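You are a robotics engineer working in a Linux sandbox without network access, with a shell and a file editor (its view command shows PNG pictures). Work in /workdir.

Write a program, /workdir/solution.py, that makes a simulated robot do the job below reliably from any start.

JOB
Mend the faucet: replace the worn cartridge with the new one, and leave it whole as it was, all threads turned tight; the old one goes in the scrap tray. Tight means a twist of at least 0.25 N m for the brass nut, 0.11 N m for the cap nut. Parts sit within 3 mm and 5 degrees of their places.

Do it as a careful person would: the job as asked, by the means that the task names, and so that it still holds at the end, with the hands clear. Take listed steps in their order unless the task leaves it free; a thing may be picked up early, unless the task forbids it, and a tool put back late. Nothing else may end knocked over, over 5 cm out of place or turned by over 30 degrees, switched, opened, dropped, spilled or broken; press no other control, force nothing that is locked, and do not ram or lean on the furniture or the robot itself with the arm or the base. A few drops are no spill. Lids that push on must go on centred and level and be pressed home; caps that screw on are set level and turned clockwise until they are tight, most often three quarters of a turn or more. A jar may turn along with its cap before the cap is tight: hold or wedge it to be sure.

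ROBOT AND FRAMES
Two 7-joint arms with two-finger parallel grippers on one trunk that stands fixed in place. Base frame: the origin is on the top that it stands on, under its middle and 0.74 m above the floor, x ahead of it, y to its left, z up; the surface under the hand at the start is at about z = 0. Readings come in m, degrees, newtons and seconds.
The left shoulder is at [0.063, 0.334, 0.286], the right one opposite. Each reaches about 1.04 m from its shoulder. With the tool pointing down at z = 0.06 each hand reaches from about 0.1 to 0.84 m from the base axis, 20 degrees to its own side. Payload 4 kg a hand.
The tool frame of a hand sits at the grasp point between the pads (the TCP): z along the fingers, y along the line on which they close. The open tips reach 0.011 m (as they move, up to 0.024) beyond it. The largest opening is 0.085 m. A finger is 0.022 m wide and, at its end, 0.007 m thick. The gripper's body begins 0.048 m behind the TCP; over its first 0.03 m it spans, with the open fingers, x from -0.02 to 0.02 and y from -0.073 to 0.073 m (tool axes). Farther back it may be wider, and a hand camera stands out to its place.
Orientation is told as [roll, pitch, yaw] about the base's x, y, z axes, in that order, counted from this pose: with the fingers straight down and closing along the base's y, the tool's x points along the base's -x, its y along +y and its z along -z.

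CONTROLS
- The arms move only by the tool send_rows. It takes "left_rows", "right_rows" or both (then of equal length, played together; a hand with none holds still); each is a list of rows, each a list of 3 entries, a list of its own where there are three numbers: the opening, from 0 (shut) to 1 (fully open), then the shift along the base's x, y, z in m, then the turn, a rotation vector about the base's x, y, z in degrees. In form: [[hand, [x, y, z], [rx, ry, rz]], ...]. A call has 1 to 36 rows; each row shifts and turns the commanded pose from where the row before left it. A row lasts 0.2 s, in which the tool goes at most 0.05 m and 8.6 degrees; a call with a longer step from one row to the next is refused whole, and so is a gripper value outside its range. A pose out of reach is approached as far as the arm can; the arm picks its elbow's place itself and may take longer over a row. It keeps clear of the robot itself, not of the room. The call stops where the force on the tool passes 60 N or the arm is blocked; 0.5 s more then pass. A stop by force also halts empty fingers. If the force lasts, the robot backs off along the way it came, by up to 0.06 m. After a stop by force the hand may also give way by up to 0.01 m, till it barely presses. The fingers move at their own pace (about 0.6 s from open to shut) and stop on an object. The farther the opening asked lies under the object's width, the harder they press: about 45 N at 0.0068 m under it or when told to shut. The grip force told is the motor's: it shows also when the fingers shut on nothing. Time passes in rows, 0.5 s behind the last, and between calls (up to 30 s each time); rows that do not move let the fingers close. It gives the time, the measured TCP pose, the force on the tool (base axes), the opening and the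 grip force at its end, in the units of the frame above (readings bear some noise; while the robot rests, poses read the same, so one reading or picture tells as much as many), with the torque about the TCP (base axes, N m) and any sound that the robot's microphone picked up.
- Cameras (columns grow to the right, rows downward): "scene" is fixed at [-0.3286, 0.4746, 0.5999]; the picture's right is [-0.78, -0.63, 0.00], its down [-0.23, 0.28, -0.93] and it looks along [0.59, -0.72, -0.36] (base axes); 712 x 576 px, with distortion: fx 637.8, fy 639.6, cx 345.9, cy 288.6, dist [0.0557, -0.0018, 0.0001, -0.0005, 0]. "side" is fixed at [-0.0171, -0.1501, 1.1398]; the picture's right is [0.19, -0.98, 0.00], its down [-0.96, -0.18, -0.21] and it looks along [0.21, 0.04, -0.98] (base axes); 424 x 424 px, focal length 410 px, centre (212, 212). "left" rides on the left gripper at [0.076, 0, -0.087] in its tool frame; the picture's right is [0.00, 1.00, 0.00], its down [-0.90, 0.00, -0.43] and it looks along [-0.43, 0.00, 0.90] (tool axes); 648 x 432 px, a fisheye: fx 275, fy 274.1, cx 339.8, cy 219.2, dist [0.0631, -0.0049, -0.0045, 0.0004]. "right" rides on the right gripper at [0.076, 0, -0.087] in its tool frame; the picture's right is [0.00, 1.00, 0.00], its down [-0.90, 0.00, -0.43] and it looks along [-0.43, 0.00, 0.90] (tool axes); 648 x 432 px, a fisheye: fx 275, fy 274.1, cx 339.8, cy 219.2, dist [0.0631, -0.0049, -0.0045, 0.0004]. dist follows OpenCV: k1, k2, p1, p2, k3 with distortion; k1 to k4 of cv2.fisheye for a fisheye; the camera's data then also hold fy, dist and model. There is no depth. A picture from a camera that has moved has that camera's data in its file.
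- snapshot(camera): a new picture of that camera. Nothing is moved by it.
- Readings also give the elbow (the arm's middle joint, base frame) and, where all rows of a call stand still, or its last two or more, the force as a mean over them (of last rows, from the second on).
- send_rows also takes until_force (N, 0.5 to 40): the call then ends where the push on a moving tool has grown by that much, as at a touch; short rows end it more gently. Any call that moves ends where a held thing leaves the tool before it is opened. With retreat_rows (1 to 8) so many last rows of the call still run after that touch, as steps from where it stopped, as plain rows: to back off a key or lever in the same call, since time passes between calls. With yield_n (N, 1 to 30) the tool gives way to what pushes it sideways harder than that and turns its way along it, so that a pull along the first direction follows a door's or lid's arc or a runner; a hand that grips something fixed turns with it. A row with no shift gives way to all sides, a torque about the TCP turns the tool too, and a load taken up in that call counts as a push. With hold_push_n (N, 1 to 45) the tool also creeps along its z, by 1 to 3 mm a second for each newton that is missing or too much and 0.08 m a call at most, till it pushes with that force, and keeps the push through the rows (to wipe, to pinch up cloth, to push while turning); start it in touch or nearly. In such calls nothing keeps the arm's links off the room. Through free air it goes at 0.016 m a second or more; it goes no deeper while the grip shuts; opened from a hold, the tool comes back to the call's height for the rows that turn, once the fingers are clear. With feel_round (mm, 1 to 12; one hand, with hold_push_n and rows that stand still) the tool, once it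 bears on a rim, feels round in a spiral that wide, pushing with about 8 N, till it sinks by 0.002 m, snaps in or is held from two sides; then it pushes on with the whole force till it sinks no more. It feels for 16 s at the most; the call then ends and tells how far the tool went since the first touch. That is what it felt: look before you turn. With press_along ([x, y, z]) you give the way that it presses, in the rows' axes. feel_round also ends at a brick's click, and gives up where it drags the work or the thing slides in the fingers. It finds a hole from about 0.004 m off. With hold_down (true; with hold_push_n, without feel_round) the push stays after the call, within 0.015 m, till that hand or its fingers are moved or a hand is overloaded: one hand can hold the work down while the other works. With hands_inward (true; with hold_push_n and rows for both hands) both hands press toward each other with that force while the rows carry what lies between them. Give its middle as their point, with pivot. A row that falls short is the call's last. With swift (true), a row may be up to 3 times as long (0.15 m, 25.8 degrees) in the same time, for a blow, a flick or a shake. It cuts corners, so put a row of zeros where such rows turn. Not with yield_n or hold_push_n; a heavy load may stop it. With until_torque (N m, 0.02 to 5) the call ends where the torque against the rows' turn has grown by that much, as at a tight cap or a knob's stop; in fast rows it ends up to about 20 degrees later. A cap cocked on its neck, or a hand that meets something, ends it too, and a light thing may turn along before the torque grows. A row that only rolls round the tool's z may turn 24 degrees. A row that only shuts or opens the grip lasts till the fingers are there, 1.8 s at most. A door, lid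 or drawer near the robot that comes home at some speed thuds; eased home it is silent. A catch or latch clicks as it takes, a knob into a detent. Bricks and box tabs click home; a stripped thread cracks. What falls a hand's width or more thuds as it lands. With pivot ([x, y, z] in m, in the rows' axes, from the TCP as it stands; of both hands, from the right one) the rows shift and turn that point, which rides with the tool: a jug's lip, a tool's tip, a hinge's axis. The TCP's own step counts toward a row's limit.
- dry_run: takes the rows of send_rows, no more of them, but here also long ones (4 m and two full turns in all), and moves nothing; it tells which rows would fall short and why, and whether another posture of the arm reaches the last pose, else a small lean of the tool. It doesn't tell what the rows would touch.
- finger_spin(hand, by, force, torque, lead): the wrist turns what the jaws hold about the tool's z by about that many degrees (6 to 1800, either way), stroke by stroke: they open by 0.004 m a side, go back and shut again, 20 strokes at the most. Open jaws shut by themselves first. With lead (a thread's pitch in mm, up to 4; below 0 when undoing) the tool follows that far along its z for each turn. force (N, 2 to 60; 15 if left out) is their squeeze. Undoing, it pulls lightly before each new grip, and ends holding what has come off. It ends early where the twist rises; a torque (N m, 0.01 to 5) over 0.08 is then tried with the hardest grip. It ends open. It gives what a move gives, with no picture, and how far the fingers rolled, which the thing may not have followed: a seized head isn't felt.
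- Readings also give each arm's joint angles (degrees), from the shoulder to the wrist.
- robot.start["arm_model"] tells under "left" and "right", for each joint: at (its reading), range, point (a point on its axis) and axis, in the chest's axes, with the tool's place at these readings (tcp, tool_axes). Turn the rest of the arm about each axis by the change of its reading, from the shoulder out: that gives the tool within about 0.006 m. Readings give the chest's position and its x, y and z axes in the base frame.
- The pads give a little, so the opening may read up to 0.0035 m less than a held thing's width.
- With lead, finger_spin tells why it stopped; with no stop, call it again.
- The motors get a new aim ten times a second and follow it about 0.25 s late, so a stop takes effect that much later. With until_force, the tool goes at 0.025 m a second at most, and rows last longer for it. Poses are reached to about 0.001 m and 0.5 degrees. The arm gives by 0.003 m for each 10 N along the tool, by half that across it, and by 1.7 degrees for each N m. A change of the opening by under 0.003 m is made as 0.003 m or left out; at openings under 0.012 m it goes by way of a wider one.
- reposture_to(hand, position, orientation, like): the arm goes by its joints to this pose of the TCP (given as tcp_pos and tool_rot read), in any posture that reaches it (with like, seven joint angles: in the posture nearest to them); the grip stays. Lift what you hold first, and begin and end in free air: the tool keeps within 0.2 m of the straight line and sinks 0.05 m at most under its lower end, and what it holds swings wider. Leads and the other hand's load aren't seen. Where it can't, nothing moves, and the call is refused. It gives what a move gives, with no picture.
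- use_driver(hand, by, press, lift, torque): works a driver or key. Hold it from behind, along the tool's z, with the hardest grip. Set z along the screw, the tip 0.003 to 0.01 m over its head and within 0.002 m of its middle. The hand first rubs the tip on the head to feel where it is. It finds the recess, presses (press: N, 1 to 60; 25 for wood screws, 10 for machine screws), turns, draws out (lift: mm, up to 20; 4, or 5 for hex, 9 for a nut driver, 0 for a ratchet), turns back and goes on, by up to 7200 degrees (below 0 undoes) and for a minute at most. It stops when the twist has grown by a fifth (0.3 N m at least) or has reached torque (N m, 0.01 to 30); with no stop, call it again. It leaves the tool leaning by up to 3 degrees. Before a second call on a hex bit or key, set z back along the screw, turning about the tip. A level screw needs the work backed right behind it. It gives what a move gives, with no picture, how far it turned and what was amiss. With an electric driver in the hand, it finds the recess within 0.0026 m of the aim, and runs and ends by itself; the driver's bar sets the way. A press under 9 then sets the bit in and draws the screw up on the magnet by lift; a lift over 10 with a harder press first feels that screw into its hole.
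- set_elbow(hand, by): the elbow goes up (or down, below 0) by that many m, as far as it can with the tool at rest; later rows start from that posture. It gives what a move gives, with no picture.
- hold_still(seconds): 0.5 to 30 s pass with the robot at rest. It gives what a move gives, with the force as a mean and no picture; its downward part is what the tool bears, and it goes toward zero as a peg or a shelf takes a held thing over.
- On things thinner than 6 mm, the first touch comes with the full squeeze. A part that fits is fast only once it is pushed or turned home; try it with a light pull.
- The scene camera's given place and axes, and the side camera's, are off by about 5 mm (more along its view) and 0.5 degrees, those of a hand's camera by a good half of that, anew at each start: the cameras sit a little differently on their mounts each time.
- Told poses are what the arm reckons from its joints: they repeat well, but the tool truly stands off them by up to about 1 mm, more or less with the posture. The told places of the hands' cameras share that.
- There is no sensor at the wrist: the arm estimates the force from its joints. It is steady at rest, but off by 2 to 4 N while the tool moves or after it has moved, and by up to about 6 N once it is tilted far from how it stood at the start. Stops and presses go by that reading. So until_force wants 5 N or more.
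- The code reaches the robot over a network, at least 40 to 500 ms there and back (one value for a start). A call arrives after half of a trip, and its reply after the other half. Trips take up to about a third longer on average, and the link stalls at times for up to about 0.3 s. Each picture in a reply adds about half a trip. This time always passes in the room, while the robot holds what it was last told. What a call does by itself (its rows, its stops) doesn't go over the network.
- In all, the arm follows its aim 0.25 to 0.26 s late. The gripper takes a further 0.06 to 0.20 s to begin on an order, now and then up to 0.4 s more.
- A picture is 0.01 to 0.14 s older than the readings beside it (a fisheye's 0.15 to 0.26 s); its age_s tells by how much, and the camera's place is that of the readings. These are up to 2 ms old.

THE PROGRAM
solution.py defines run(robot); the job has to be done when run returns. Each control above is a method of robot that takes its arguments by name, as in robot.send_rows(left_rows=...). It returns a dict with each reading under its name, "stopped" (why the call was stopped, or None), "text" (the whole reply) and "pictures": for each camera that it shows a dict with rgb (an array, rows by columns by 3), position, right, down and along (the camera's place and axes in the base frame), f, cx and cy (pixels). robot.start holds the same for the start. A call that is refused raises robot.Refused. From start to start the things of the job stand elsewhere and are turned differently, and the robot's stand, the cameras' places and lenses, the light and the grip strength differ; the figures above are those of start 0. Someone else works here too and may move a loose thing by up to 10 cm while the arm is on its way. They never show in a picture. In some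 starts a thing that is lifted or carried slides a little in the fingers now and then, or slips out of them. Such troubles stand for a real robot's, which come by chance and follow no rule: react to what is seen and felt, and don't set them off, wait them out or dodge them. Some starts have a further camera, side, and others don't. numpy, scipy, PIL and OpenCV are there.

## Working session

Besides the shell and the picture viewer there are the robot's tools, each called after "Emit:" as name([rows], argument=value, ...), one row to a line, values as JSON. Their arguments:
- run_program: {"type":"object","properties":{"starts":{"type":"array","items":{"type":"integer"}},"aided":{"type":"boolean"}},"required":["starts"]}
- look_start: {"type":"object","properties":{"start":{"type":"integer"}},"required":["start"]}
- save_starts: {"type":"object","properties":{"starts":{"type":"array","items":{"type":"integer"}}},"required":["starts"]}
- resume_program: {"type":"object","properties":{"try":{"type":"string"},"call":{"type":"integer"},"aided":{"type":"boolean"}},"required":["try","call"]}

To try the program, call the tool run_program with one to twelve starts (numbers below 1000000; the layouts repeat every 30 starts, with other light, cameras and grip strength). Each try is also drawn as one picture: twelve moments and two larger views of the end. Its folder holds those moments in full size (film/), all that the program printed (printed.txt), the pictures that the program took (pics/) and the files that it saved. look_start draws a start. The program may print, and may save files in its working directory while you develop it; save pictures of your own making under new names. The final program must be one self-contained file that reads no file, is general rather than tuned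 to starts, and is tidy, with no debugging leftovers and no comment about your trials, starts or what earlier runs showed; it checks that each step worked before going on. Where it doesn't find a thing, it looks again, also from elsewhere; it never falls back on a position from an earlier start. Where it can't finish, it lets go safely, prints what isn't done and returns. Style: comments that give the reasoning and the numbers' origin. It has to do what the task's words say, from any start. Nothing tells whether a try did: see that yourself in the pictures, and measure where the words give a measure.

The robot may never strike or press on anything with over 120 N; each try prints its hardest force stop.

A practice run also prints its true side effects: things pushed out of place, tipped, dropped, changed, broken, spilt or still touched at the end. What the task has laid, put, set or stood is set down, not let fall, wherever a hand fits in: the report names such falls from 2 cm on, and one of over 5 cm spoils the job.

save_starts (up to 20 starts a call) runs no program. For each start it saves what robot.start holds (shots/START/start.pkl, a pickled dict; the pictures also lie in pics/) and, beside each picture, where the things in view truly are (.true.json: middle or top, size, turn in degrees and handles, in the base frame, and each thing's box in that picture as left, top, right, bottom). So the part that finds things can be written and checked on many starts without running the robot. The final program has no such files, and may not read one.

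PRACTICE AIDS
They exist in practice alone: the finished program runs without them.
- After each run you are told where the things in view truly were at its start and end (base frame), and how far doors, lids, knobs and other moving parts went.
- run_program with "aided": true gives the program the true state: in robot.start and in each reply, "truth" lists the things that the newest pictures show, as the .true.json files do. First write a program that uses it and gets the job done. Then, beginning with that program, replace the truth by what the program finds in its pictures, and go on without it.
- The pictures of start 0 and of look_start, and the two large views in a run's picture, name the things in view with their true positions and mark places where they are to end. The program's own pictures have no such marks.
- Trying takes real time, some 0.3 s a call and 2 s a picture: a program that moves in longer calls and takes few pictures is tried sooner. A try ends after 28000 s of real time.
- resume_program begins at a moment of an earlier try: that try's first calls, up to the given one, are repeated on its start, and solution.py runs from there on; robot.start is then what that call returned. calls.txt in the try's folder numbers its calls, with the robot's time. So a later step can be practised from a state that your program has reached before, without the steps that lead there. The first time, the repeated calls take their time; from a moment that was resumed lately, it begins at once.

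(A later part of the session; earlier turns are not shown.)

```bash
cd /workdir; cat src/00_head.py src/10_arm.py
```

```text
"""Replaces the faucet's worn cartridge.

The right arm does the work and sees with its own camera. It finds the faucet,
the new cartridge and the tray, and learns on the faucet how that camera sits.
Cap nut, lever, dome and brass nut come off and are laid on free spots of the
bench; the worn cartridge goes in the tray; the new one and the four parts go
on in the reverse order. A loose part is looked for anew before each grip and
measured in the fingers before it is fitted, so one that was moved, slid or
dropped is simply fetched from where it is.
"""
import copy
import functools
from dataclasses import dataclass

import cv2
import numpy as np
from scipy import ndimage
from scipy.optimize import least_squares
from scipy.spatial.transform import Rotation

# ---------------------------------------------------------------------------
# Poses (4 x 4 matrices; metres and degrees)
# ---------------------------------------------------------------------------

UP = np.array([0.0, 0.0, 1.0])
FINGERS_DOWN = np.diag([-1.0, 1.0, -1.0])  # the tool's axes at orientation [0, 0, 0]


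def turned(vector):
    return Rotation.from_rotvec(vector, degrees=True).as_matrix()


def frame(position=(0, 0, 0), rotation=np.eye(3)):
    pose = np.eye(4)
    pose[:3, :3], pose[:3, 3] = rotation, position
    return pose


def tool_pose(position, yaw, tilt=0.0):
    """Tilt turns the hand about its closing line; above 0 it raises the camera."""
    return frame(position, turned(yaw * UP) @ turned([0, tilt, 0]) @ FINGERS_DOWN)


def shifted(pose, shift):
    return frame(pose[:3, 3] + shift, pose[:3, :3])


def at_height(pose, z):
    return shifted(pose, (z - pose[2, 3]) * UP)


def spun(pose, angle, centre):
    """The pose turned about the vertical through centre."""
    centre = np.array([centre[0], centre[1], 0.0])
    rotation = turned(angle * UP)
    return frame(centre - rotation @ centre, rotation) @ pose


def placed(pose, points):
    return np.asarray(points) @ pose[:3, :3].T + pose[:3, 3]


def turn_between(start, end):
    """The rotation vector that takes one pose's axes to the other's."""
    return Rotation.from_matrix(end[:3, :3] @ start[:3, :3].T).as_rotvec(degrees=True)


def level_distance(a, b):
    return np.linalg.norm(a[:2, 3] - b[:2, 3])


def bearing(vector):
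    return np.degrees(np.arctan2(vector[1], vector[0]))


def wrapped(angle):
    return (angle + 180.0) % 360.0 - 180.0


def unit(vectors):
    return vectors / np.linalg.norm(vectors, axis=-1, keepdims=True)


def angle_between(a, b):
    return np.degrees(np.arccos(np.clip(unit(a) @ unit(b), -1, 1)))


# ---------------------------------------------------------------------------
# One arm
# ---------------------------------------------------------------------------

WIDEST = 0.085


class Trouble(Exception):
    """A step did not work."""


class Lost(Trouble):
    """A part is not where it should be."""


class OutOfReach(Trouble):
    """There is no room for the hand at a part."""


def tip_reach(gap):
    """How far the fingertips stand beyond the TCP.

    They swing on 57 mm links, from 11 mm when open to 24 mm when shut.
    """
    return 0.011 + 0.942 * (np.sqrt(0.05715 ** 2 - (gap / 2 - 0.005) ** 2) - 0.0431)


def pinching(point, room, width, yaw, tilt):
    """The tool's pose with its pads round a point, and the fingers' lowest corners by room below that."""
    rotation = tool_pose(0, yaw, tilt)[:3, :3]
    beyond = (room - 0.011 * abs(np.sin(np.radians(tilt)))) / np.cos(np.radians(tilt))  # a finger is 22 mm wide
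    return frame(point - rotation[:, 2] * (tip_reach(width) - beyond), rotation)


class Arm:
    """Moves one arm and keeps track of the pose that it was last told to take."""

    # A row's limits, with a little in hand. Rolls keep to them too: the arm
    # swings its elbow to help with a faster one, which costs accuracy.
    STEP, TURN = 0.045, 8.3

    def __init__(self, robot, side):
        self.robot, self.side = robot, side
        self.reply = robot.start
        model = robot.start["arm_model"][side]
        points = np.array(model["point"]) + robot.start["chest position"]
        self.shoulder = np.array([points[0, 0], points[0, 1], points[1, 2]])
        self.upper_arm = np.linalg.norm(points[3] - points[1])
        self.forearm = np.linalg.norm(points[5] - points[3])
        self.hand = np.linalg.norm(np.subtract(model["tcp"], model["point"][5]))
        self.limits = np.array(model["range"])
        self.mirror = np.sign(model["axis"][0][2])  # the arms count joints 1 and 7 in opposite senses
        self.aim = self.pose
        self.gap = WIDEST
        self.holding = None  # the width of what the fingers should have between them
        self.sounds = []

    def read(self, name):
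        return self.reply[f"{self.side}_{name}"]

    @property
    def pose(self):
        rotation = Rotation.from_euler("xyz", self.read("tool_rot"), degrees=True).as_matrix()
        return frame(self.read("tcp_pos"), rotation @ FINGERS_DOWN)

    @property
    def push(self):
        """The upward force on the tool."""
        return self.read("wrist_force")[2]

    # The arm works with its elbow up. A pose is then best told by its distance
    # and bearing from the shoulder, its height, the wrist's roll and the lean
    # of the tool: paths that are straight in these keep off the arm's own
    # column and never wind the wrist beyond its range.

    def _polar(self, pose):
        offset = pose[:3, 3] - self.shoulder
        x, y, z, w = Rotation.from_matrix(pose[:3, :3] @ FINGERS_DOWN).as_quat()
        yaw = 2 * np.degrees(np.arctan2(z, w))
        lean = Rotation.from_matrix(turned(-yaw * UP) @ pose[:3, :3] @ FINGERS_DOWN).as_rotvec(degrees=True)
        roll = wrapped(yaw - bearing(offset) + 180)
        return np.array([np.hypot(*offset[:2]), bearing(offset), pose[2, 3], roll, lean[0], lean[1]])

    def _unpolar(self, polar):
        distance, direction, z, roll, lean_x, lean_y = polar
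        position = self.shoulder + turned(direction * UP)[:, 0] * distance
        rotation = turned((roll + direction - 180) * UP) @ turned([lean_x, lean_y, 0]) @ FINGERS_DOWN
        return frame([position[0], position[1], z], rotation)

    def roll_of(self, pose):
        """The wrist's roll: 0 with the camera on the far side from the shoulder."""
        return self._polar(pose)[3]

    def rolled(self, position, roll):
        """The fingers-down pose at a position with that roll."""
        return tool_pose(position, roll + bearing(np.subtract(position, self.shoulder)) - 180)

    def path(self, start, goal, step=STEP):
        """The poses, a row apart, that lead from start to goal."""
        a, b = self._polar(start), self._polar(goal)
        count = 1
        while True:
            poses = [self._unpolar(a + (b - a) * k / count) for k in range(1, count + 1)]
            excess = max(max(np.linalg.norm((q - p)[:3, 3]) / step, np.linalg.norm(turn_between(p, q)) / self.TURN)
                         for p, q in zip([start] + poses, poses))
            if excess <= 1:
                return poses
            count = max(count + 1, int(count * excess))

    def posture(self, pose):
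        """The elbow-up joint angles for a pose and the forearm's two ends, or None where the arm can't take it."""
        wrist = pose[:3, 3] - self.hand * pose[:3, 2] - self.shoulder
        span, out = np.linalg.norm(wrist), np.hypot(*wrist[:2])
        a, b = self.upper_arm, self.forearm
        elbow = np.degrees(np.arccos(np.clip((span ** 2 - a * a - b * b) / (2 * a * b), -1, 1)))
        inner = np.degrees(np.arccos(np.clip((span ** 2 + a * a - b * b) / (2 * a * span), -1, 1)))
        shoulder = angle_between(wrist, UP) - inner
        forearm = turned(bearing(wrist) * UP) @ turned([0, shoulder + elbow, 0])
        hand = forearm.T @ pose[:3, :3]
        bend = angle_between(hand[:, 2], UP)
        twist, roll = bearing(hand[:, 2]), wrapped(bearing(hand[2] * [-1, 1, 0]) - 180)
        joints = np.array([self.mirror * bearing(wrist), shoulder, 0, elbow,
                           -self.mirror * twist, bend, -self.mirror * roll])
        spare = np.minimum(joints - self.limits[:, 0], self.limits[:, 1] - joints)
        # Near the first joint's axis and with elbow or wrist straight, small moves take large swings.
        if out < 0.13 or elbow < 25 or bend < 10 or (spare < [30, 5, 0, 0.3, 60, 5, 20]).any():
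            return None
        return joints, self.shoulder + [wrist - b * forearm[:, 2], wrist]

    def _note(self, reply):
        self.reply = reply
        self.sounds += [line for line in reply["text"].splitlines() if line.startswith("heard")]
        stopped = reply["stopped"]
        if stopped and "on the row's line" in stopped:
            self.aim = at_height(self.aim, self.pose[2, 3])
        elif stopped:
            self.aim = self.pose
        if self.holding and (self.read("opening") < self.holding - 0.004 or "left the tool" in (stopped or "")):
            self.holding = None
            raise Lost("it slipped out of the fingers")
        return stopped

    def _play(self, poses, **options):
        """Sends a row for each pose; returns why it stopped early, or None."""
        for first in range(0, len(poses), 36):
            part = poses[first:first + 36]
            rows = [[self.gap / WIDEST, (q - p)[:3, 3].tolist(), turn_between(p, q).tolist()]
                    for p, q in zip([self.aim] + part, part)]
            reply = self.robot.send_rows(**{f"{self.side}_rows": rows}, **options)
            self.aim = part[-1]
            if "short by" in reply["text"] and not reply["stopped"]:
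                reply = dict(reply, stopped="the pose is out of reach")
            stopped = self._note(reply)
            if stopped:
                return stopped
        return None

    def _go(self, goal, step, **options):
        for _ in range(3):
            # A still row lets the arm settle. A part that was let go a moment ago can be reported as lost.
            stopped = self._play(self.path(self.aim, goal, step) + [goal], **options)
            if "left the tool" not in (stopped or ""):
                break
        return stopped

    def move(self, goal, step=STEP):
        """Goes through free air."""
        stopped = self._go(goal, step)
        if stopped:
            raise Trouble(f"the {self.side} arm was stopped: {stopped}")
        # Rows are relative, so the aim could drift from the robot's. Misses
        # of 0.5 mm are mere friction and count little; larger ones count in full.
        miss, turn = (self.pose - self.aim)[:3, 3], turn_between(self.aim, self.pose)
        self.aim = frame(self.aim[:3, 3] + miss ** 3 / (miss ** 2 + 0.0012 ** 2),
                         turned(turn ** 3 / (turn ** 2 + 0.7 ** 2)) @ self.aim[:3, :3])

    def rise(self, z, step=STEP):
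        if self.aim[2, 3] < z - 0.005:
            self.move(at_height(self.aim, z), step)

    def nudge(self, rise):
        """One small step up or down, in touch with something."""
        self._play([shifted(self.aim, rise * UP)])

    def lower(self, goal, force=7.0, step=0.003):
        """Sinks slowly toward the goal; tells whether it touched something on the way."""
        return bool(self._go(goal, step, until_force=force))

    def feel(self, force=10.0):
        """Bears on a rim, feels round for the hole and goes down in it."""
        self._play([self.aim] * 2, hold_push_n=force, feel_round=4, press_along=(-UP).tolist())
        self.aim = self.pose

    def twist(self, angle, centre, rise=0.0):
        """Turns the hand about the vertical through centre, rising as it goes."""
        count = int(np.ceil(abs(angle) / self.TURN))
        stopped = self._play([shifted(spun(self.aim, angle * k / count, centre), rise * k / count * UP)
                              for k in range(1, count + 1)])
        if stopped:
            raise Trouble(f"the turn was stopped: {stopped}")

    def set_gap(self, gap):
        self.gap, self.holding = float(np.clip(gap, 0, WIDEST)), None
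        self._play([self.aim])

    def grip(self, width, squeeze=0.014):
        """Shuts on something of that width, which has to be there."""
        self.set_gap(width - squeeze)
        if abs(self.read("opening") - width) > 0.0035 or self.read("grasp_force") < 10:
            raise Lost(f"the fingers shut to {self.read('opening') * 1000:.0f} mm, not on it")
        self.holding = self.read("opening")

    def unfold(self, goal):
        """Goes to the goal in the elbow-up posture, whatever the posture was."""
        orientation = Rotation.from_matrix(goal[:3, :3] @ FINGERS_DOWN).as_euler("xyz", degrees=True)
        reply = self.robot.reposture_to(hand=self.side, position=goal[:3, 3].tolist(),
                                        orientation=orientation.tolist(), like=self.posture(goal)[0].tolist())
        self.aim = goal
        self._note(reply)

    def keep_elbow_up(self):
        """Brings back an elbow that has wandered sideways; the third joint's angle shows that."""
        if abs(self.read("joint angles")[2]) > 35:
            self._note(self.robot.set_elbow(hand=self.side, by=0.3))
```

```bash
cd /workdir; cat src/20_sight.py src/30_parts.py
```

```text
# ---------------------------------------------------------------------------
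# Pictures from a hand's camera
# ---------------------------------------------------------------------------

FINE, COARSE = 1.0, 2.0  # blurs in pixels, for searches in steps of about one pixel and of three


def grid(half, cell):
    """Points on a level rectangle round the origin, rows along y."""
    x, y = np.meshgrid(*[np.arange(-round(h / cell), round(h / cell) + 1) * cell for h in half])
    return np.stack([x, y, np.zeros_like(x)], -1)


def circle(radius, count):
    angles = np.linspace(0, 2 * np.pi, count, endpoint=False)
    return radius * np.c_[np.cos(angles), np.sin(angles), np.zeros(count)]


def moved(pose, change):
    """The pose shifted along and turned about its own axes."""
    return pose @ frame(change[:3], turned(change[3:]))


def sampled(image, pixels):
    """The image between its pixels; 0 outside."""
    return ndimage.map_coordinates(image, [pixels[..., 1], pixels[..., 0]], order=1)


def told_place(picture):
    axes = Rotation.from_matrix(np.c_[picture["right"], picture["down"], picture["along"]])
    return frame(picture["position"], axes.as_matrix())


class View:
    """One picture, with the tool's pose and the gap between the fingers as they were."""

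    def __init__(self, picture, tool, gap, mount):
        self.lens, self.tool, self.gap = picture, tool, gap
        self.mount = mount  # the camera's pose in the tool's frame; all its views share it
        self.rgb = picture["rgb"].astype(np.float32)
        # On a root scale an edge between two blacks counts as much as one between two greys.
        self.tones = np.sqrt(cv2.GaussianBlur(self.rgb, (0, 0), 0.6) + 8)

    @property
    def camera(self):
        return self.tool @ self.mount

    def remounted(self, change):
        view = copy.copy(self)
        view.mount = moved(self.mount, change)
        return view

    def project(self, points):
        camera, lens = self.camera, self.lens
        x, y, z = np.moveaxis((points - camera[:3, 3]) @ camera[:3, :3], -1, 0)
        out = np.hypot(x, y) + 1e-12
        angle = np.minimum(np.arctan2(out, z), 1.5)
        scale = angle * np.polyval([*lens["dist"][::-1], 1], angle ** 2) / out
        return np.stack([lens["cx"] + lens["f"] * scale * x, lens["cy"] + lens["fy"] * scale * y], -1)

    def pixel_at(self, point):
        """How wide a pixel is at a point."""
        return np.linalg.norm(self.camera[:3, 3] - point) / self.lens["f"]

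    def shows(self, points):
        """Whether points lie in the picture and aren't behind the gripper."""
        pixels = self.project(points)
        shown = ((pixels > 4) & (pixels < np.subtract(self.rgb.shape[1::-1], 5))).all(-1)
        shown &= np.hypot(pixels[..., 0] - self.lens["cx"], pixels[..., 1] - self.lens["cy"]) < 1.16 * self.lens["f"]
        to_tool = np.linalg.inv(self.tool)
        eye = placed(to_tool, self.camera[:3, 3])
        rays = placed(to_tool, points) - eye
        rays[..., 1] = np.abs(rays[..., 1]) + 1e-9  # the gripper's halves mirror each other
        eye[1] = 0.0
        pad, tip = self.gap / 2, tip_reach(self.gap)
        for box in (([-0.012, pad - 0.0005, -0.05], [0.012, pad + 0.017, tip + 0.001]),  # finger
                    ([-0.021, pad - 0.002, -0.09], [0.021, pad + 0.042, tip - 0.042]),  # its links
                    ([-0.04, 0.0, -0.12], [0.035, 0.07, -0.063])):  # body
            low, high = ((np.array(corner) - eye) / rays for corner in box)
            shown &= np.minimum(low, high).max(-1) > np.minimum(np.maximum(low, high).min(-1), 1)
        return shown

    def colours(self, pixels, image=None):
        image = self.rgb if image is None else image
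        return np.stack([sampled(image[..., k], pixels) for k in range(3)], -1)

    def edge_ways(self):
        """For each blur and pixel: the direction across the edge there, as a doubled angle, short where it is faint."""
        down, right = np.gradient(self.tones, axis=(0, 1))
        slope = right + 1j * down
        way, power = (slope ** 2).sum(-1), (np.abs(slope) ** 2).sum(-1)
        return {blur: ndimage.gaussian_filter(way, blur) / (ndimage.gaussian_filter(power, blur) + 0.2 ** 2)
                for blur in (FINE, COARSE)}

    def roughness(self):
        """Per pixel: by what share the brightness changes to the next."""
        return np.hypot(*np.gradient(cv2.GaussianBlur(np.log(self.rgb.mean(-1) + 10), (0, 0), 1.2)))

    def tints(self):
        """Per pixel: the logarithm of its colour against the bench's, which takes out light and colour cast."""
        below = (grid((0.25, 0.25), 0.01) + self.tool[:3, 3] * [1, 1, 0]).reshape(-1, 3)
        pixels = self.project(below[self.shows(below)])
        plain = sampled(self.roughness, pixels) < 0.02
        bench = np.median(self.colours(pixels[plain]) if plain.any() else self.rgb.reshape(-1, 3), 0)
        return np.log((cv2.GaussianBlur(self.rgb, (0, 0), 1.2) + 10) / (bench + 10))

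    def bare(self):
        """Per pixel: 1 on wide, plain stretches of the bench's colour, in light or shade."""
        brightness = self.tints.mean(-1)
        plain = (np.ptp(self.tints, axis=-1) < 0.09) & (np.abs(brightness + 0.1) < 0.45) & (self.roughness < 0.022)
        disc = cv2.getStructuringElement(cv2.MORPH_ELLIPSE, (7, 7))
        stretches, _ = ndimage.label(cv2.erode(plain.astype(np.uint8), disc))
        wide = (np.bincount(stretches.ravel()) > 2500)[stretches] & (stretches > 0)
        return cv2.dilate(wide.astype(np.float32), disc)

    def is_bare(self, points):
        return sampled(self.bare, self.project(points)) > 0.5

    def tinted(self, tint, points):
        """Whether the picture has that tint at the points."""
        return tint(*np.moveaxis(self.colours(self.project(points), self.tints), -1, 0)) & self.shows(points)

    def edge_fit(self, points, ways, blur):
        """For each point: 1 if a clear edge runs through it along its way, -1 if one runs across."""
        here = self.project(points)
        along = (self.project(points + 1e-4 * ways) - here) @ [1, 1j]
        pixels = np.clip(np.round(here), 0, np.subtract(self.rgb.shape[1::-1], 1)).astype(int)
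        return -(self.edge_ways[blur][pixels[..., 1], pixels[..., 0]] * along.conj() / along).real

    def edge_offsets(self, pixels, normals, reach):
        """For each pixel: how far along its normal the likeliest edge lies, and how clear it is (0 to 1)."""
        steps = np.arange(-reach - 1, reach + 1.01, 0.5)
        across = pixels[:, None] + steps[:, None] * normals[:, None]
        along = normals[:, None, ::-1] * [1, -1]
        profile = np.mean([self.colours(across + k * along, self.tones) for k in (-1, 0, 1)], 0)
        slope = np.linalg.norm(profile[:, 2:] - profile[:, :-2], axis=-1)
        before, here, after, steps = slope[:, :-2], slope[:, 1:-1], slope[:, 2:], steps[2:-2]
        clear = here ** 2 / (here ** 2 + 0.3 ** 2) * ((here >= before) & (here > after))  # grain stays under 0.2
        best = np.argmax(clear * here ** 0.3 * np.exp(-(steps / reach) ** 2), 1)
        before, here, after, clear = (a[np.arange(len(best)), best] for a in (before, here, after, clear))
        return steps[best] + 0.25 * (after - before) / np.maximum(2 * here - before - after, 1e-6), clear


class Eye:
    """A hand's camera."""

    def __init__(self, arm):
        self.arm = arm
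        self.mount = np.linalg.inv(arm.pose) @ told_place(arm.robot.start["pictures"][arm.side])
        self.offsets = [self.mount[:3, 3].copy()]
        self.view = None  # the newest

    def look(self):
        picture = self.arm.robot.snapshot(camera=self.arm.side)["pictures"][self.arm.side]
        # The camera's told place is a second reading of the tool's, so their mean is steadier than either.
        tool = self.arm.pose
        self.offsets.append(placed(np.linalg.inv(tool), picture["position"]))
        tool = tool @ frame((self.offsets[-1] - np.mean(self.offsets, 0)) / 2)
        self.view = View(picture, tool, self.arm.read("opening"), self.mount)
        return self.view


class Shape:
    """The edges that a thing shows, in its own frame.

    drums: (radius, bottom, top, bore) of the upright tubes that it is made of,
    rings: (radius, height) of the circles that show on it, or (radius, height, x, y),
    flanks: for how many of the drums, from the first, the outline counts too,
    bar: two opposite corners of a bar that stands out along x.
    """

    def __init__(self, drums, rings, flanks=1, bar=None):
        self.drums, self.rings, self.flanks, self.bar = drums, rings, flanks, bar

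    def lines(self, eye):
        """The ends of the straight edges, as seen from the eye."""
        lines = []
        for radius, bottom, top, _ in self.drums[:self.flanks]:
            graze = np.degrees(np.arccos(min(radius / np.hypot(*eye[:2]), 1)))
            for side in (-1, 1):
                foot = turned((bearing(eye) + side * graze) * UP)[:, 0] * radius
                lines.append((foot + bottom * UP, foot + top * UP))
        if self.bar:
            (root, end), sides, levels = np.transpose(self.bar)
            lines += [([root, y, z], [end, y, z]) for y in sides for z in levels]
            lines += [([end, sides[0], z], [end, sides[1], z]) for z in levels]
        return np.array(lines, float)

    def edges(self, view, pose):
        """Points on the edges that the view shows, 2.5 mm apart as it sees them, and the edges' directions there."""
        eye = placed(np.linalg.inv(pose), view.camera[:3, 3])
        points, ways = [], []
        for radius, z, x, y in ((*ring, 0, 0)[:4] for ring in self.rings):
            spokes = circle(1, 48)
            points.append(radius * spokes + [x, y, z])
            ways.append(np.cross(UP, spokes))
        for start, end in self.lines(eye):
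            points.append(np.linspace(start, end, int(2.5 + 400 * np.linalg.norm(np.cross(end - start, unit(eye)))))[1:-1])
            ways.append(np.tile(unit(end - start), (len(points[-1]), 1)))
        points, ways = np.vstack(points), np.vstack(ways)
        rays = points[:, None] + np.geomspace(0.001, 0.2, 60)[:, None] * unit(eye - points)[:, None]
        out, height = np.hypot(rays[..., 0], rays[..., 1]), rays[..., 2]
        inside = ((rays > self.bar[0]) & (rays < self.bar[1])).all(-1) if self.bar else False
        for radius, bottom, top, bore in self.drums:
            inside = inside | (out < radius - 0.0001) & (out >= bore) & (height > bottom) & (height < top)
        shown = ~inside.any(1) & view.shows(placed(pose, points))
        return points[shown], ways[shown]


def matches(view, shape, pose, shifts, blur=FINE):
    """How well the shape's edges fit the picture (1 at best) for each of the shifts of its pose."""
    points, ways = (a[::1 + len(a) // int(90 / blur)] for a in shape.edges(view, pose))
    fits = view.edge_fit(placed(pose, points) + shifts[:, None], ways @ pose[:3, :3].T, blur)
    return fits.sum(1) / max(len(points), 20)


def sought(view, shape, pose, within):
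    """The pose shifted, level, to where the shape's edges fit best, and how well they fit there."""
    shifts = grid((within, within), view.pixel_at(pose[:3, 3])).reshape(-1, 3)
    fits = matches(view, shape, pose, shifts)
    return shifted(pose, shifts[fits.argmax()]), fits.max()


def align(scene, spread, reaches):
    """Fits numbers so that the edges of known shapes lie on those in the pictures.

    scene(numbers) lists (view, shape, pose); the numbers are expected within
    spread of 0. Edges are sought within each of the reaches (pixels) in turn.
    Returns the numbers and, for each entry of the scene, the share of its edges that was found.
    """
    spread = np.array(spread, float)
    scaled = np.zeros(len(spread))
    for reach in reaches:
        entries = scene(scaled * spread)
        edges = [shape.edges(view, pose) for view, shape, pose in entries]

        def pixels(numbers, slide=0.0):
            return np.vstack([view.project(placed(pose, points + slide * ways))
                              for (view, _, pose), (points, ways) in zip(scene(numbers * spread), edges)])

        here = pixels(scaled)
        normals = unit((pixels(scaled, 1e-4) - here)[:, ::-1] * [1, -1])
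        cuts = np.cumsum([len(points) for points, _ in edges])[:-1]
        offsets, clear = np.hstack([view.edge_offsets(p, n, reach) for (view, _, _), p, n
                                    in zip(entries, np.split(here, cuts), np.split(normals, cuts))])
        slopes = np.stack([((pixels(scaled + 1e-3 * one) - here) * normals).sum(1) / 1e-3
                           for one in np.eye(len(spread))], 1)
        step = np.zeros(len(spread))
        for leeway in reach * np.array([1, 0.6, 0.4, 0.3, 0.25, 0.25]):
            weights = clear / (1 + ((offsets - slopes @ step) / leeway) ** 2) ** 2
            weighed = slopes.T * weights
            step = np.linalg.solve(weighed @ slopes + np.eye(len(spread)), weighed @ offsets - scaled)
        scaled = scaled + step
    found = clear * (np.abs(offsets - slopes @ step) < 0.8)
    return scaled * spread, [part.sum() / max(len(part), 10) for part in np.split(found, cuts)]


# ---------------------------------------------------------------------------
# The faucet and its parts
#
# Sizes were measured with the fingers and the hand's camera. A part's frame
# has its origin in the middle of its foot and z up its axis; the faucet's lies
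# on the bench under that axis, with x along spout and handle.
# ---------------------------------------------------------------------------

def black(red, green, blue):
    return np.maximum(red, np.maximum(green, blue)) < -0.35


def yellow(red, green, blue):
    return (green - blue > 0.3) & (red - green < 0.45) & (red > -0.3)


def bright_blue(red, green, blue):
    return (blue - red > 0.55) & (blue > -0.55)


def bright_red(red, green, blue):
    return (red - green > 0.65) & (green - blue < 0.3)


def drab(red, green, blue):
    return ~(bright_blue(red, green, blue) | bright_red(red, green, blue))


def colourless(red, green, blue):
    return drab(red, green, blue) & ~yellow(red, green, blue)


@dataclass(eq=False)
class Part:
    name: str
    width: float  # where the fingers take it
    height: float
    pinch: float  # the height of the grip's middle above its foot
    low: float  # the fingertips stay this far above its foot
    seat: float  # the height of its foot in the whole faucet
    rest: float  # how far above its seat it rests before it is turned or pressed home
    snag: float  # the highest that its foot is when it can catch on something on the way down
    shape: Shape
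    balls: list  # (x, y, z, radius) of balls that stand for its bulk
    tint: object  # its colour
    lies: list  # the turns from upright with which it can come to rest
    pitch: float = 0.0  # of its thread
    tight: float = 0.0  # the twist that its thread needs
    press_gap: float = 0.0  # the gap at which the fingertips press it home

    def grasp(self, yaw, tilt=0.0):
        """The tool's pose in the part's frame."""
        return pinching(self.pinch * UP, self.pinch - self.low, self.width, yaw, tilt)

    def is_round(self, pose):
        """Whether a turn about the vertical leaves it looking the same."""
        return self.shape.bar is None and abs(pose[2, 2]) > 0.99

    def lies_like(self, pose):
        """Its lies with the same side up as at that pose."""
        return [lie for lie in self.lies if abs(lie[2, 2] - pose[2, 2]) < 0.5]

    def resting(self, rotation):
        """Its pose with that turn, on a level top and with its waist over the origin."""
        rise, slope = rotation[2, 2], np.hypot(*rotation[2, :2])
        lowest = min(z * rise - radius * slope for radius, z in self.shape.rings)
        return at_height(frame(-rotation @ self.waist, rotation), -lowest)

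    @property
    def radius(self):
        return self.shape.drums[0][0]

    @property
    def waist(self):
        """The middle of its widest drum."""
        return np.mean(self.shape.drums[0][1:3]) * UP


UPRIGHT, ON_SIDE, UPSIDE_DOWN = (turned([0, angle, 0]) for angle in (0, -90, -180))
# A lever is nearly in balance on its hub; it also lies tipped forward, on the end of its handle.
LEVER_LIES = [UPRIGHT, turned([0, 11, 0]), UPSIDE_DOWN] + [turned([0, 7, 0]) @ turned([x, 0, 0]) for x in (-90, 90)]

CARTRIDGE = [(0.0172, 0, 0.044, 0), (0.0126, 0.044, 0.062, 0), (0.0049, 0.062, 0.088, 0), (0.0034, 0.088, 0.099, 0)]
CARTRIDGE_RINGS = [(0.0172, 0), (0.017, 0.0442), (0.0127, 0.0442), (0.0126, 0.062)]
CARTRIDGE_BALLS = [(0, 0, 0.012, 0.018), (0, 0, 0.035, 0.018), (0, 0, 0.055, 0.013), (0, 0, 0.075, 0.007),
                   (0, 0, 0.093, 0.007)]

CAP = Part("cap nut", 0.027, 0.015, pinch=0.008, low=0.002, seat=0.189, rest=0.0045, snag=0.2,
           shape=Shape([(0.0127, 0, 0.0118, 0), (0.0105, 0, 0.0147, 0)],
                       [(0.0106, 0.0148), (0.0127, 0.0119), (0.0132, 0), (0.0034, 0)]),
           balls=[(0, 0, 0.005, 0.014)], tint=black, lies=[UPRIGHT, ON_SIDE, UPSIDE_DOWN], pitch=0.001, tight=0.11)
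LEVER = Part("lever", 0.040, 0.026, pinch=0.013, low=0.003, seat=0.163, rest=0.0015, snag=0.2,
             shape=Shape([(0.0195, 0, 0.026, 0)], [(0.0196, 0.0261), (0.0056, 0.026), (0.02, 0), (0.0083, 0)],
                         bar=([0.021, -0.0076, 0.0155], [0.095, 0.0076, 0.0225])),
             balls=[(0, 0, 0.01, 0.021)] + [(x, 0, 0.017, 0.01) for x in (0.033, 0.051, 0.069, 0.087)],
             tint=colourless, lies=LEVER_LIES, press_gap=0.018)
DOME = Part("dome", 0.055, 0.032, pinch=0.012, low=0.004, seat=0.129, rest=0.0013, snag=0.162,
            shape=Shape([(0.027, 0, 0.018, 0.023), (0.0245, 0.018, 0.026, 0.02), (0.02, 0.026, 0.031, 0.015)],
                        [(0.0274, 0), (0.0133, 0.0322)], flanks=0),
            balls=[(0, 0, 0.008, 0.028)], tint=colourless, lies=[UPRIGHT, UPSIDE_DOWN], press_gap=0.028)
NUT = Part("brass nut", 0.047, 0.018, pinch=0.009, low=0.002, seat=0.130, rest=0.0043, snag=0.162,
           shape=Shape([(0.0235, 0, 0.0178, 0.0211), (0.0235, 0.015, 0.0178, 0.0132)],
                       [(0.0236, 0.0178), (0.0131, 0.018), (0.0237, 0), (0.021, 0), (0.0131, 0.0149)]),
           balls=[(0, 0, 0.003, 0.024)], tint=yellow, lies=[UPRIGHT, ON_SIDE, UPSIDE_DOWN], pitch=0.0015, tight=0.25)
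WORN = Part("worn cartridge", 0.025, 0.1, pinch=0.056, low=0.048, seat=0.098, rest=0.0, snag=0.142,
            shape=Shape(CARTRIDGE, CARTRIDGE_RINGS, flanks=4),
            balls=CARTRIDGE_BALLS, tint=drab, lies=[UPRIGHT, ON_SIDE])
NEW = Part("new cartridge", 0.025, 0.1, pinch=0.056, low=0.048, seat=0.098, rest=0.0, snag=0.142,
           shape=Shape(CARTRIDGE, CARTRIDGE_RINGS + [(0.0171, 0.0068)], flanks=4),
           balls=CARTRIDGE_BALLS, tint=bright_blue, lies=[UPRIGHT, ON_SIDE])

THREAD = 1080  # both nuts have three turns from first bite to seat

# The faucet stands on a slab of 0.22 by 0.14 m with a dark screw in each corner.
SLAB_TOP = 0.03
SCREWS = np.array([[x, y, SLAB_TOP] for x in (-0.055, 0.135) for y in (-0.055, 0.055)])
SLAB = Shape([(0.028, SLAB_TOP, 0.16, 0), (0.021, 0.16, 0.204, 0)], [(0.004, z, x, y) for x, y, z in SCREWS], flanks=0)
# The cap's foot merges with its own image in the chrome, and the cap hides the lever's hole.
SEATED_CAP = Shape(CAP.shape.drums, CAP.shape.rings[:2], flanks=0)
CAPPED_LEVER = Shape([(0.0135, 0.026, 0.041, 0), *LEVER.shape.drums], [(0.0195, 0.026)], 0, LEVER.shape.bar)

TRAY_HALF, TRAY_RIM, TRAY_FLOOR = (0.065, 0.055), 0.032, 0.004
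```

```bash
cd /workdir; cat src/35_find.py src/40_bench.py
```

```text
# ---------------------------------------------------------------------------
# Finding things
# ---------------------------------------------------------------------------

def bench_points(cell, z=0.0):
    """All that the arm can reach of the bench, and a little more."""
    return grid((0.45, 0.66), cell) + [0.35, -0.1, z]


def peak(scores, points):
    """The highest score and its point."""
    return scores.max(), points.reshape(-1, 3)[scores.argmax()]


def find_faucet(views):
    """The faucet's likeliest frame, to about 5 mm, and a score: 0.15 or more for the faucet, half that for anything else.

    It is where four dark dots lie like the slab's screws, with bare bench all
    round them and something black at the height of the cap.
    """
    cell = 0.002
    points = grid((0.3, 0.5), cell) + [0.32, -0.05, 0]

    def at(image, offset):
        return cv2.warpAffine(image, np.float32([[1, 0, -offset[0] / cell], [0, 1, -offset[1] / cell]]),
                              image.shape[::-1])

    dots, cap, bare = (np.zeros(points.shape[:2], np.float32) for _ in range(3))
    for view in views:
        level = points + SLAB_TOP * UP
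        grey = cv2.GaussianBlur(sampled(view.rgb.mean(-1), view.project(level)) + 5, (0, 0), 0.8)
        around = np.sort([at(grey, offset) for offset in circle(0.009, 12)], 0)[1]
        darker = np.clip(1 - grey / (around + 1), 0, 0.4) * view.shows(level)
        dots += ndimage.gaussian_filter(ndimage.maximum_filter(darker, 4), 1) / len(views)
        dark = ndimage.minimum_filter(view.tinted(black, points + 0.2 * UP), 5)
        cap += ndimage.maximum_filter(dark, 7) / len(views)
        bare = np.maximum(bare, sampled(view.bare, view.project(points)) * view.shows(points))
    margin = [[0.04 + 0.15 * x, 0.11 * y, 0] for x in (-1, 0, 1) for y in (-1, 0, 1) if x or y]
    found = []
    for yaw in range(0, 360, 2):
        turn = turned(yaw * UP)
        screws = np.mean([np.sqrt(at(dots, turn @ screw)) for screw in SCREWS], 0) ** 2
        free = np.mean([at(bare, turn @ spot) for spot in margin], 0)
        found.append((*peak(screws * np.sqrt(cap) * free * (1 - bare), points), turn))
    score, position, turn = max(found, key=lambda entry: entry[0])
    return frame(position, turn), score


def calibrate(views, faucet):
    """Sets the views' camera mount right and returns the faucet's exact frame, or None.

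    The views go round the faucet. A wrong mount makes screws and cap wander
    with the hand; with the right one they stand still.
    """
    mount, marks = views[0].mount, []
    for view in views:
        slab, _ = max((sought(view, SLAB, moved(faucet, [0, 0, 0, 0, 0, yaw]), 0.016) for yaw in range(-4, 5)),
                      key=lambda entry: entry[1])
        cap, _ = sought(view, SEATED_CAP, shifted(faucet, CAP.seat * UP), 0.016)
        marks.append(view.project(np.vstack([placed(slab, SCREWS), placed(cap, CAP.height * UP)])))
    spread = np.array([0.003, 0.003, 0.005, 0.5, 0.5, 0.5, 0.01, 0.01, 3])

    def slab_frame(numbers):
        return moved(faucet, [numbers[6], numbers[7], 0, 0, 0, numbers[8]])

    def misses(numbers):
        points = placed(slab_frame(numbers), np.vstack([SCREWS, (CAP.seat + CAP.height) * UP]))
        pixels = [view.remounted(numbers[:6]).project(points) for view in views]
        return np.r_[np.subtract(pixels, marks).ravel(), numbers / spread]

    numbers = least_squares(misses, np.zeros(9), x_scale=spread, loss="cauchy", f_scale=1.5).x
    mount[:], faucet = moved(mount, numbers[:6]), slab_frame(numbers)

    # The arm's idea of upright is a little off, so the top gets a place of its own: that is where the work is.
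    def top_frame(numbers):
        return slab_frame(numbers) @ frame([numbers[9], numbers[10], 0])

    def scene(numbers):
        top = top_frame(numbers)
        return [(view.remounted(numbers[:6]), shape, pose) for view in views for shape, pose in (
            (SLAB, slab_frame(numbers)), (SEATED_CAP, shifted(top, CAP.seat * UP)),
            (CAPPED_LEVER, shifted(top, LEVER.seat * UP)))]

    numbers, shares = align(scene, [*spread, 0.001, 0.001], (3, 2, 1.5, 1.5))
    mount[:] = moved(mount, numbers[:6])
    return top_frame(numbers) if np.reshape(shares, (-1, 3)).mean(0).min() > 0.3 else None


def find_tray(views):
    """The frame of the red rectangle of the tray's size, or None."""
    cell = 0.004
    points = bench_points(cell, TRAY_RIM)
    red = np.sum([view.tinted(bright_red, points) for view in views], 0)
    shown = np.sum([view.shows(points) for view in views], 0)
    share = (red / np.maximum(shown, min(len(views), 2))).astype(np.float32)
    found = []
    for yaw in range(0, 180, 6):
        outside = (np.abs(grid((0.11, 0.11), cell) @ turned(yaw * UP))[..., :2] - TRAY_HALF).max(-1)
        pattern = ((outside < 0) - 0.5 * ((outside > 0.008) & (outside < 0.03))) / (outside < 0).sum()
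        found.append((*peak(cv2.filter2D(share, -1, pattern), points), turned(yaw * UP)))
    score, position, turn = max(found, key=lambda entry: entry[0])
    return at_height(frame(position, turn), 0) if score > 0.3 else None


def find_blue(views):
    """Roughly where the new cartridge's blue body stands, or None."""
    points = bench_points(0.004, 0.025)
    blue = np.sum([view.tinted(bright_blue, points) for view in views], 0) / len(views)
    score, position = peak(ndimage.gaussian_filter(blue, 2), points)
    return at_height(frame(position), 0) if score > 0.15 else None


def settled(views, part, pose):
    """Refines a rough pose of a part that rests on something level; also scores it, with 1 at best.

    The score is the mean of how many of its edges are found and of how well they run along the picture's.
    """
    def posed(numbers):
        return shifted(spun(pose, numbers[2], placed(pose, part.waist)), [numbers[0], numbers[1], 0])

    numbers, shares = align(lambda numbers: [(view, part.shape, posed(numbers)) for view in views],
                            (0.003, 0.003, 3), (4, 2.5, 1.5, 1.5))
    fits = [matches(view, part.shape, posed(numbers), np.zeros((1, 3)))[0] for view in views]
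    return posed(numbers), np.mean(shares + fits)


def turns_of(part, pose, step):
    """The pose turned about the vertical, in steps that move no point of the part by more than a length."""
    if part.is_round(pose):
        return [pose]
    waist = placed(pose, part.waist)
    extent = max(np.linalg.norm(ball[:2] - waist[:2]) + ball[3] for ball in carried(pose, part.balls))
    return [spun(pose, angle, waist) for angle in np.arange(0, 360, np.degrees(step / extent))]


def guesses(view, part, lie, points):
    """The three likeliest rough poses of a part that lies in that way, with its waist over one of the points."""
    # Within a patch of 0.1 m on one level, the camera sees much the same edges of it.
    patches = np.floor((points - points.min(0)) / [0.1, 0.1, 0.001]) @ [1, 1e2, 1e4]
    found, best = [], []
    for patch in (points[patches == number] for number in np.unique(patches)):
        centre = patch.mean(0)
        for turn in turns_of(part, shifted(part.resting(lie), centre), 4 * view.pixel_at(centre)):
            bulk = carried(turn, part.balls)[:, :3] + (patch - centre)[:, None]
            shifts = (patch - centre)[view.is_bare(bulk).mean(1) < 0.3]
            if len(shifts):
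                fits = matches(view, part.shape, turn, shifts, COARSE)
                found += [(fits[k], shifted(turn, shifts[k])) for k in np.argsort(-fits)[:20]]
    for _, pose in sorted(found, key=lambda entry: -entry[0]):
        if len(best) < 3 and all(level_distance(pose, other) > 0.008 for other in best):
            best.append(pose)
    return best


def find_loose(views, part, lies, points):
    """The likeliest pose of a part that rests on one of the points in one of the lies, and its score."""
    view = views[0]
    body = points[:, None] + circle(0.8 * part.radius, 8) + 0.015 * UP
    points = points[(view.tinted(part.tint, body) & ~view.is_bare(body)).mean(1) > 0.2]
    if not len(points):
        return None, 0.0
    found = [settled(views, part, sought(view, part.shape, pose, 3 * view.pixel_at(pose[:3, 3]))[0])
             for lie in lies for pose in guesses(view, part, lie, points)]
    return max(found, key=lambda entry: entry[1], default=(None, 0.0))


def find_on_faucet(view, part, faucet):
    """The likeliest pose of a part on the faucet's axis, home or caught higher up, and its share."""
    home = shifted(faucet, part.seat * UP)
    rises = np.arange(0, part.snag - part.seat, 0.001)[:, None] * UP
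    turns = [spun(home, angle, home[:3, 3]) for angle in np.arange(0, 360, 1.5 if part is LEVER else 360)]
    fits = np.array([matches(view, part.shape, turn, rises) for turn in turns])
    turn, rise = np.unravel_index(fits.argmax(), fits.shape)
    pose, share = settled([view], part, shifted(turns[turn], rises[rise]))
    return pose, share * (level_distance(pose, home) < 0.003)


def find_in_hand(view, part, held):
    """The part's likeliest pose in the tool's frame, and its share; held is where it was thought to be.

    The pads centre it and keep it square to them, but it can slide and turn between them.
    """
    pinch = placed(held, part.pinch * UP)

    def posed(numbers):
        slide, drop, swing, spin = numbers
        swung = frame([pinch[0] + slide, 0, pinch[2] + drop], turned([0, swing, 0])) @ frame(-pinch)
        return swung @ held @ frame(rotation=turned(spin * UP))

    found = []
    for drop, swing in ((0, 0), (0.003, 0), (-0.003, 0), (0.006, 0), (0, 5), (0, -5)):
        start = np.array([0, drop, swing, 0])
        numbers, (share,) = align(lambda n: [(view, part.shape, view.tool @ posed(start + n))],
                                  (0.001, 0.003, 4, 3), (6, 4, 2.5, 1.5, 1.5))
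        found.append((share - 0.03 * bool(drop or swing), posed(start + numbers)))
    share, pose = max(found, key=lambda entry: entry[0])
    return pose, share


# ---------------------------------------------------------------------------
# Room on the bench
# ---------------------------------------------------------------------------

def hand_balls(gap):
    """(x, y, z, radius) of balls that stand for the gripper, its camera and the wrist, in the tool's frame."""
    tip = tip_reach(gap)
    half = [(x, gap / 2 + 0.004, tip - 0.005, 0.006) for x in (-0.006, 0.006)]
    half += [(0, gap / 2 + 0.004, tip - 0.016, 0.011), (0, gap / 2 + 0.01, tip - 0.035, 0.017),
             (0, gap / 5 + 0.036, -0.045, 0.022), (0.055, 0.03, -0.155, 0.022), (0.074, 0.012, -0.102, 0.022)]
    middle = [(0, 0, -0.085, 0.042), (0, 0, -0.13, 0.046), (0, 0, -0.19, 0.05), (0, 0, -0.25, 0.05),
              (0.055, 0, -0.11, 0.02), (-0.035, 0, -0.115, 0.025)]
    return np.vstack([half, np.multiply(half, [1, -1, 1, 1]), middle])


def carried(pose, balls):
    balls = np.asarray(balls, float)
    return np.c_[placed(pose, balls[:, :3]), balls[:, 3]]


def headroom(pose, gap):
    """The height of the hand's lowest point."""
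    balls = carried(pose, hand_balls(gap))
    return (balls[:, 2] - balls[:, 3]).min()


def block(pose, top, radius=0.0, half=(0.0, 0.0)):
    """Something that stands on the bench: a rectangle round a level pose, with a rounded margin, up to top."""
    return (*pose[:2, 3], *pose[:2, 0], *half, radius, top)


def distances(blocks, points):
    """From each of the blocks to each of the points."""
    x, y, cos, sin, half_x, half_y, radius, top = np.reshape(blocks, (-1, 8)).T[:, :, None]
    x, y = points[:, 0] - x, points[:, 1] - y
    beside = np.hypot(np.maximum(np.abs(x * cos + y * sin) - half_x, 0),
                      np.maximum(np.abs(y * cos - x * sin) - half_y, 0))
    return np.hypot(np.maximum(beside - radius, 0), np.maximum(points[:, 2] - top, 0))


# The pole between the arms and its foot.
MAST = block(frame([-0.01, 0, 0]), 2.0, 0.045, (0.055, 0))


class Bench:
    """Where the job's things are, and where there is room between them.

    Whatever was never seen to be bare bench and is none of the job's things is
    taken to be as tall as the tallest thing there, the leaflet.
    """

    CELL, TALL, MARGIN = 0.005, 0.27, 0.025

    def __init__(self, faucet, obstacles):
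        self.faucet, self.tray = faucet, None
        self.places = {part: self.home(part) for part in (CAP, LEVER, DOME, NUT, WORN)}
        self.obstacles = obstacles
        self.cells = bench_points(self.CELL)
        self.shown, self.bare = np.zeros((2, *self.cells.shape[:2]))
        self.known = np.zeros(self.cells.shape[:2], bool)
        self.to_strange = np.zeros(self.cells.shape[:2])

    def home(self, part):
        return shifted(self.faucet, part.seat * UP)

    def on_faucet(self, pose):
        return level_distance(pose, self.faucet) < 0.01

    def on_slab(self, points):
        return (np.abs(placed(np.linalg.inv(self.faucet), points)[..., :2] - [0.04, 0]) < (0.11, 0.07)).all(-1)

    def in_tray(self, points, margin=0.0):
        return (np.abs(placed(np.linalg.inv(self.tray), points)[..., :2]) < np.subtract(TRAY_HALF, margin)).all(-1)

    def supports(self, part, points, refuted=()):
        """Those of the points where a loose part could be, each set on the bench, the slab or the tray's floor."""
        others = [placed(place, other.waist) for other, place in self.places.items() if other is not part]
        taken = [block(frame(point), 1.0) for point in (self.faucet[:3, 3], *others, *refuted)]
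        points = points[(self.from_strange(points) > -0.03) & (distances(taken, points).min(0) > 0.02)]
        return np.c_[points[:, :2], SLAB_TOP * self.on_slab(points) + TRAY_FLOOR * self.in_tray(points)]

    def blocks(self, without=None, at_faucet=False):
        """The known things but for one part; the faucet itself is left out for work on it."""
        blocks = [MAST, *self.obstacles]
        if not at_faucet:
            blocks += [block(self.faucet @ frame([0.04, 0, 0]), SLAB_TOP, half=(0.11, 0.07)),
                       block(self.faucet, 0.142, 0.029),
                       block(self.faucet @ frame([0.075, 0, 0]), 0.13, 0.014, (0.075, 0))]  # the spout
        if self.tray is not None:
            x, y = TRAY_HALF
            for side in (-1, 1):
                blocks += [block(self.tray @ frame([side * x, 0, 0]), TRAY_RIM, half=(0, y)),
                           block(self.tray @ frame([0, side * y, 0]), TRAY_RIM, half=(x, 0))]
        for part, place in self.places.items():
            if part is not without and not (at_faucet and self.on_faucet(place)):
                blocks += [block(frame(ball[:3]), ball[2] + ball[3], ball[3]) for ball in carried(place, part.balls)]
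        return blocks

    def note(self, *views):
        """Takes in what the views show of the bare bench."""
        for view in views:
            shown = view.shows(self.cells)
            self.shown += shown
            self.bare += shown & (sampled(view.bare, view.project(self.cells)) > 0.5)
        cells = self.cells.reshape(-1, 3)
        known = distances(self.blocks(), cells).min(0) < self.MARGIN  # with their shadows
        if self.tray is not None:
            known |= self.in_tray(cells)
        self.known |= known.reshape(self.known.shape)
        strange = (self.bare < np.maximum(2, 0.2 * self.shown)) & ~self.known
        strange = ndimage.binary_opening(strange, np.ones((4, 4)))  # specks under 2 cm are stains and shadows
        self.to_strange = self.CELL * (ndimage.distance_transform_edt(~strange)
                                       - ndimage.distance_transform_edt(strange))

    def from_strange(self, points):
        """How far the points are from anything strange; below 0 within it."""
        beside = sampled(self.to_strange, (points[:, :2] - self.cells[0, 0, :2]) / self.CELL)
        above = points[:, 2] - self.TALL
        return np.hypot(np.maximum(beside, 0), np.maximum(above, 0)) + np.minimum(np.maximum(beside, above), 0)

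    def crowding(self, blocks, hand, load=np.empty((0, 4))):
        """A cost that grows as balls come within the margin of things; 1 or more where the hand meets a known one."""
        balls = np.vstack([hand, load])
        gaps = np.vstack([distances(blocks, balls), self.from_strange(balls).clip(0)]) - balls[:, 3]
        cost = (np.maximum(self.MARGIN - gaps.min(1), 0) ** 2).sum() / self.MARGIN
        return cost + (gaps[:-1, :len(hand)].min() < -0.004)  # the balls are a little fatter than the hand

    def free_spot(self, part, shoulder):
        """A place for a part, near the faucet and far from all else.

        It lies 0.33 to 0.55 m from the shoulder and short of the mast, where the
        hand can still come straight down on a part that has been moved by 0.1 m.
        """
        points = self.cells[::2, ::2].reshape(-1, 3)
        x, y, _ = (points - shoulder).T
        points = points[(np.abs(np.hypot(x, y) - 0.44) < 0.11) & (np.abs(bearing((x, y))) < 68)]
        blocks, strange = np.array(self.blocks(part)), self.from_strange(points)
        apart = distances(blocks, points)
        from_any = np.minimum(apart.min(0), strange) * ~self.in_tray(points)
        from_tall = np.minimum(apart[blocks[:, -1] > 0.045].min(0), strange)
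        way = np.linalg.norm(points - self.faucet[:3, 3], axis=1)
        return frame(peak(np.minimum(from_tall, 0.14) + 1.5 * np.minimum(from_any, 0.08) - 0.15 * way, points)[1])
```

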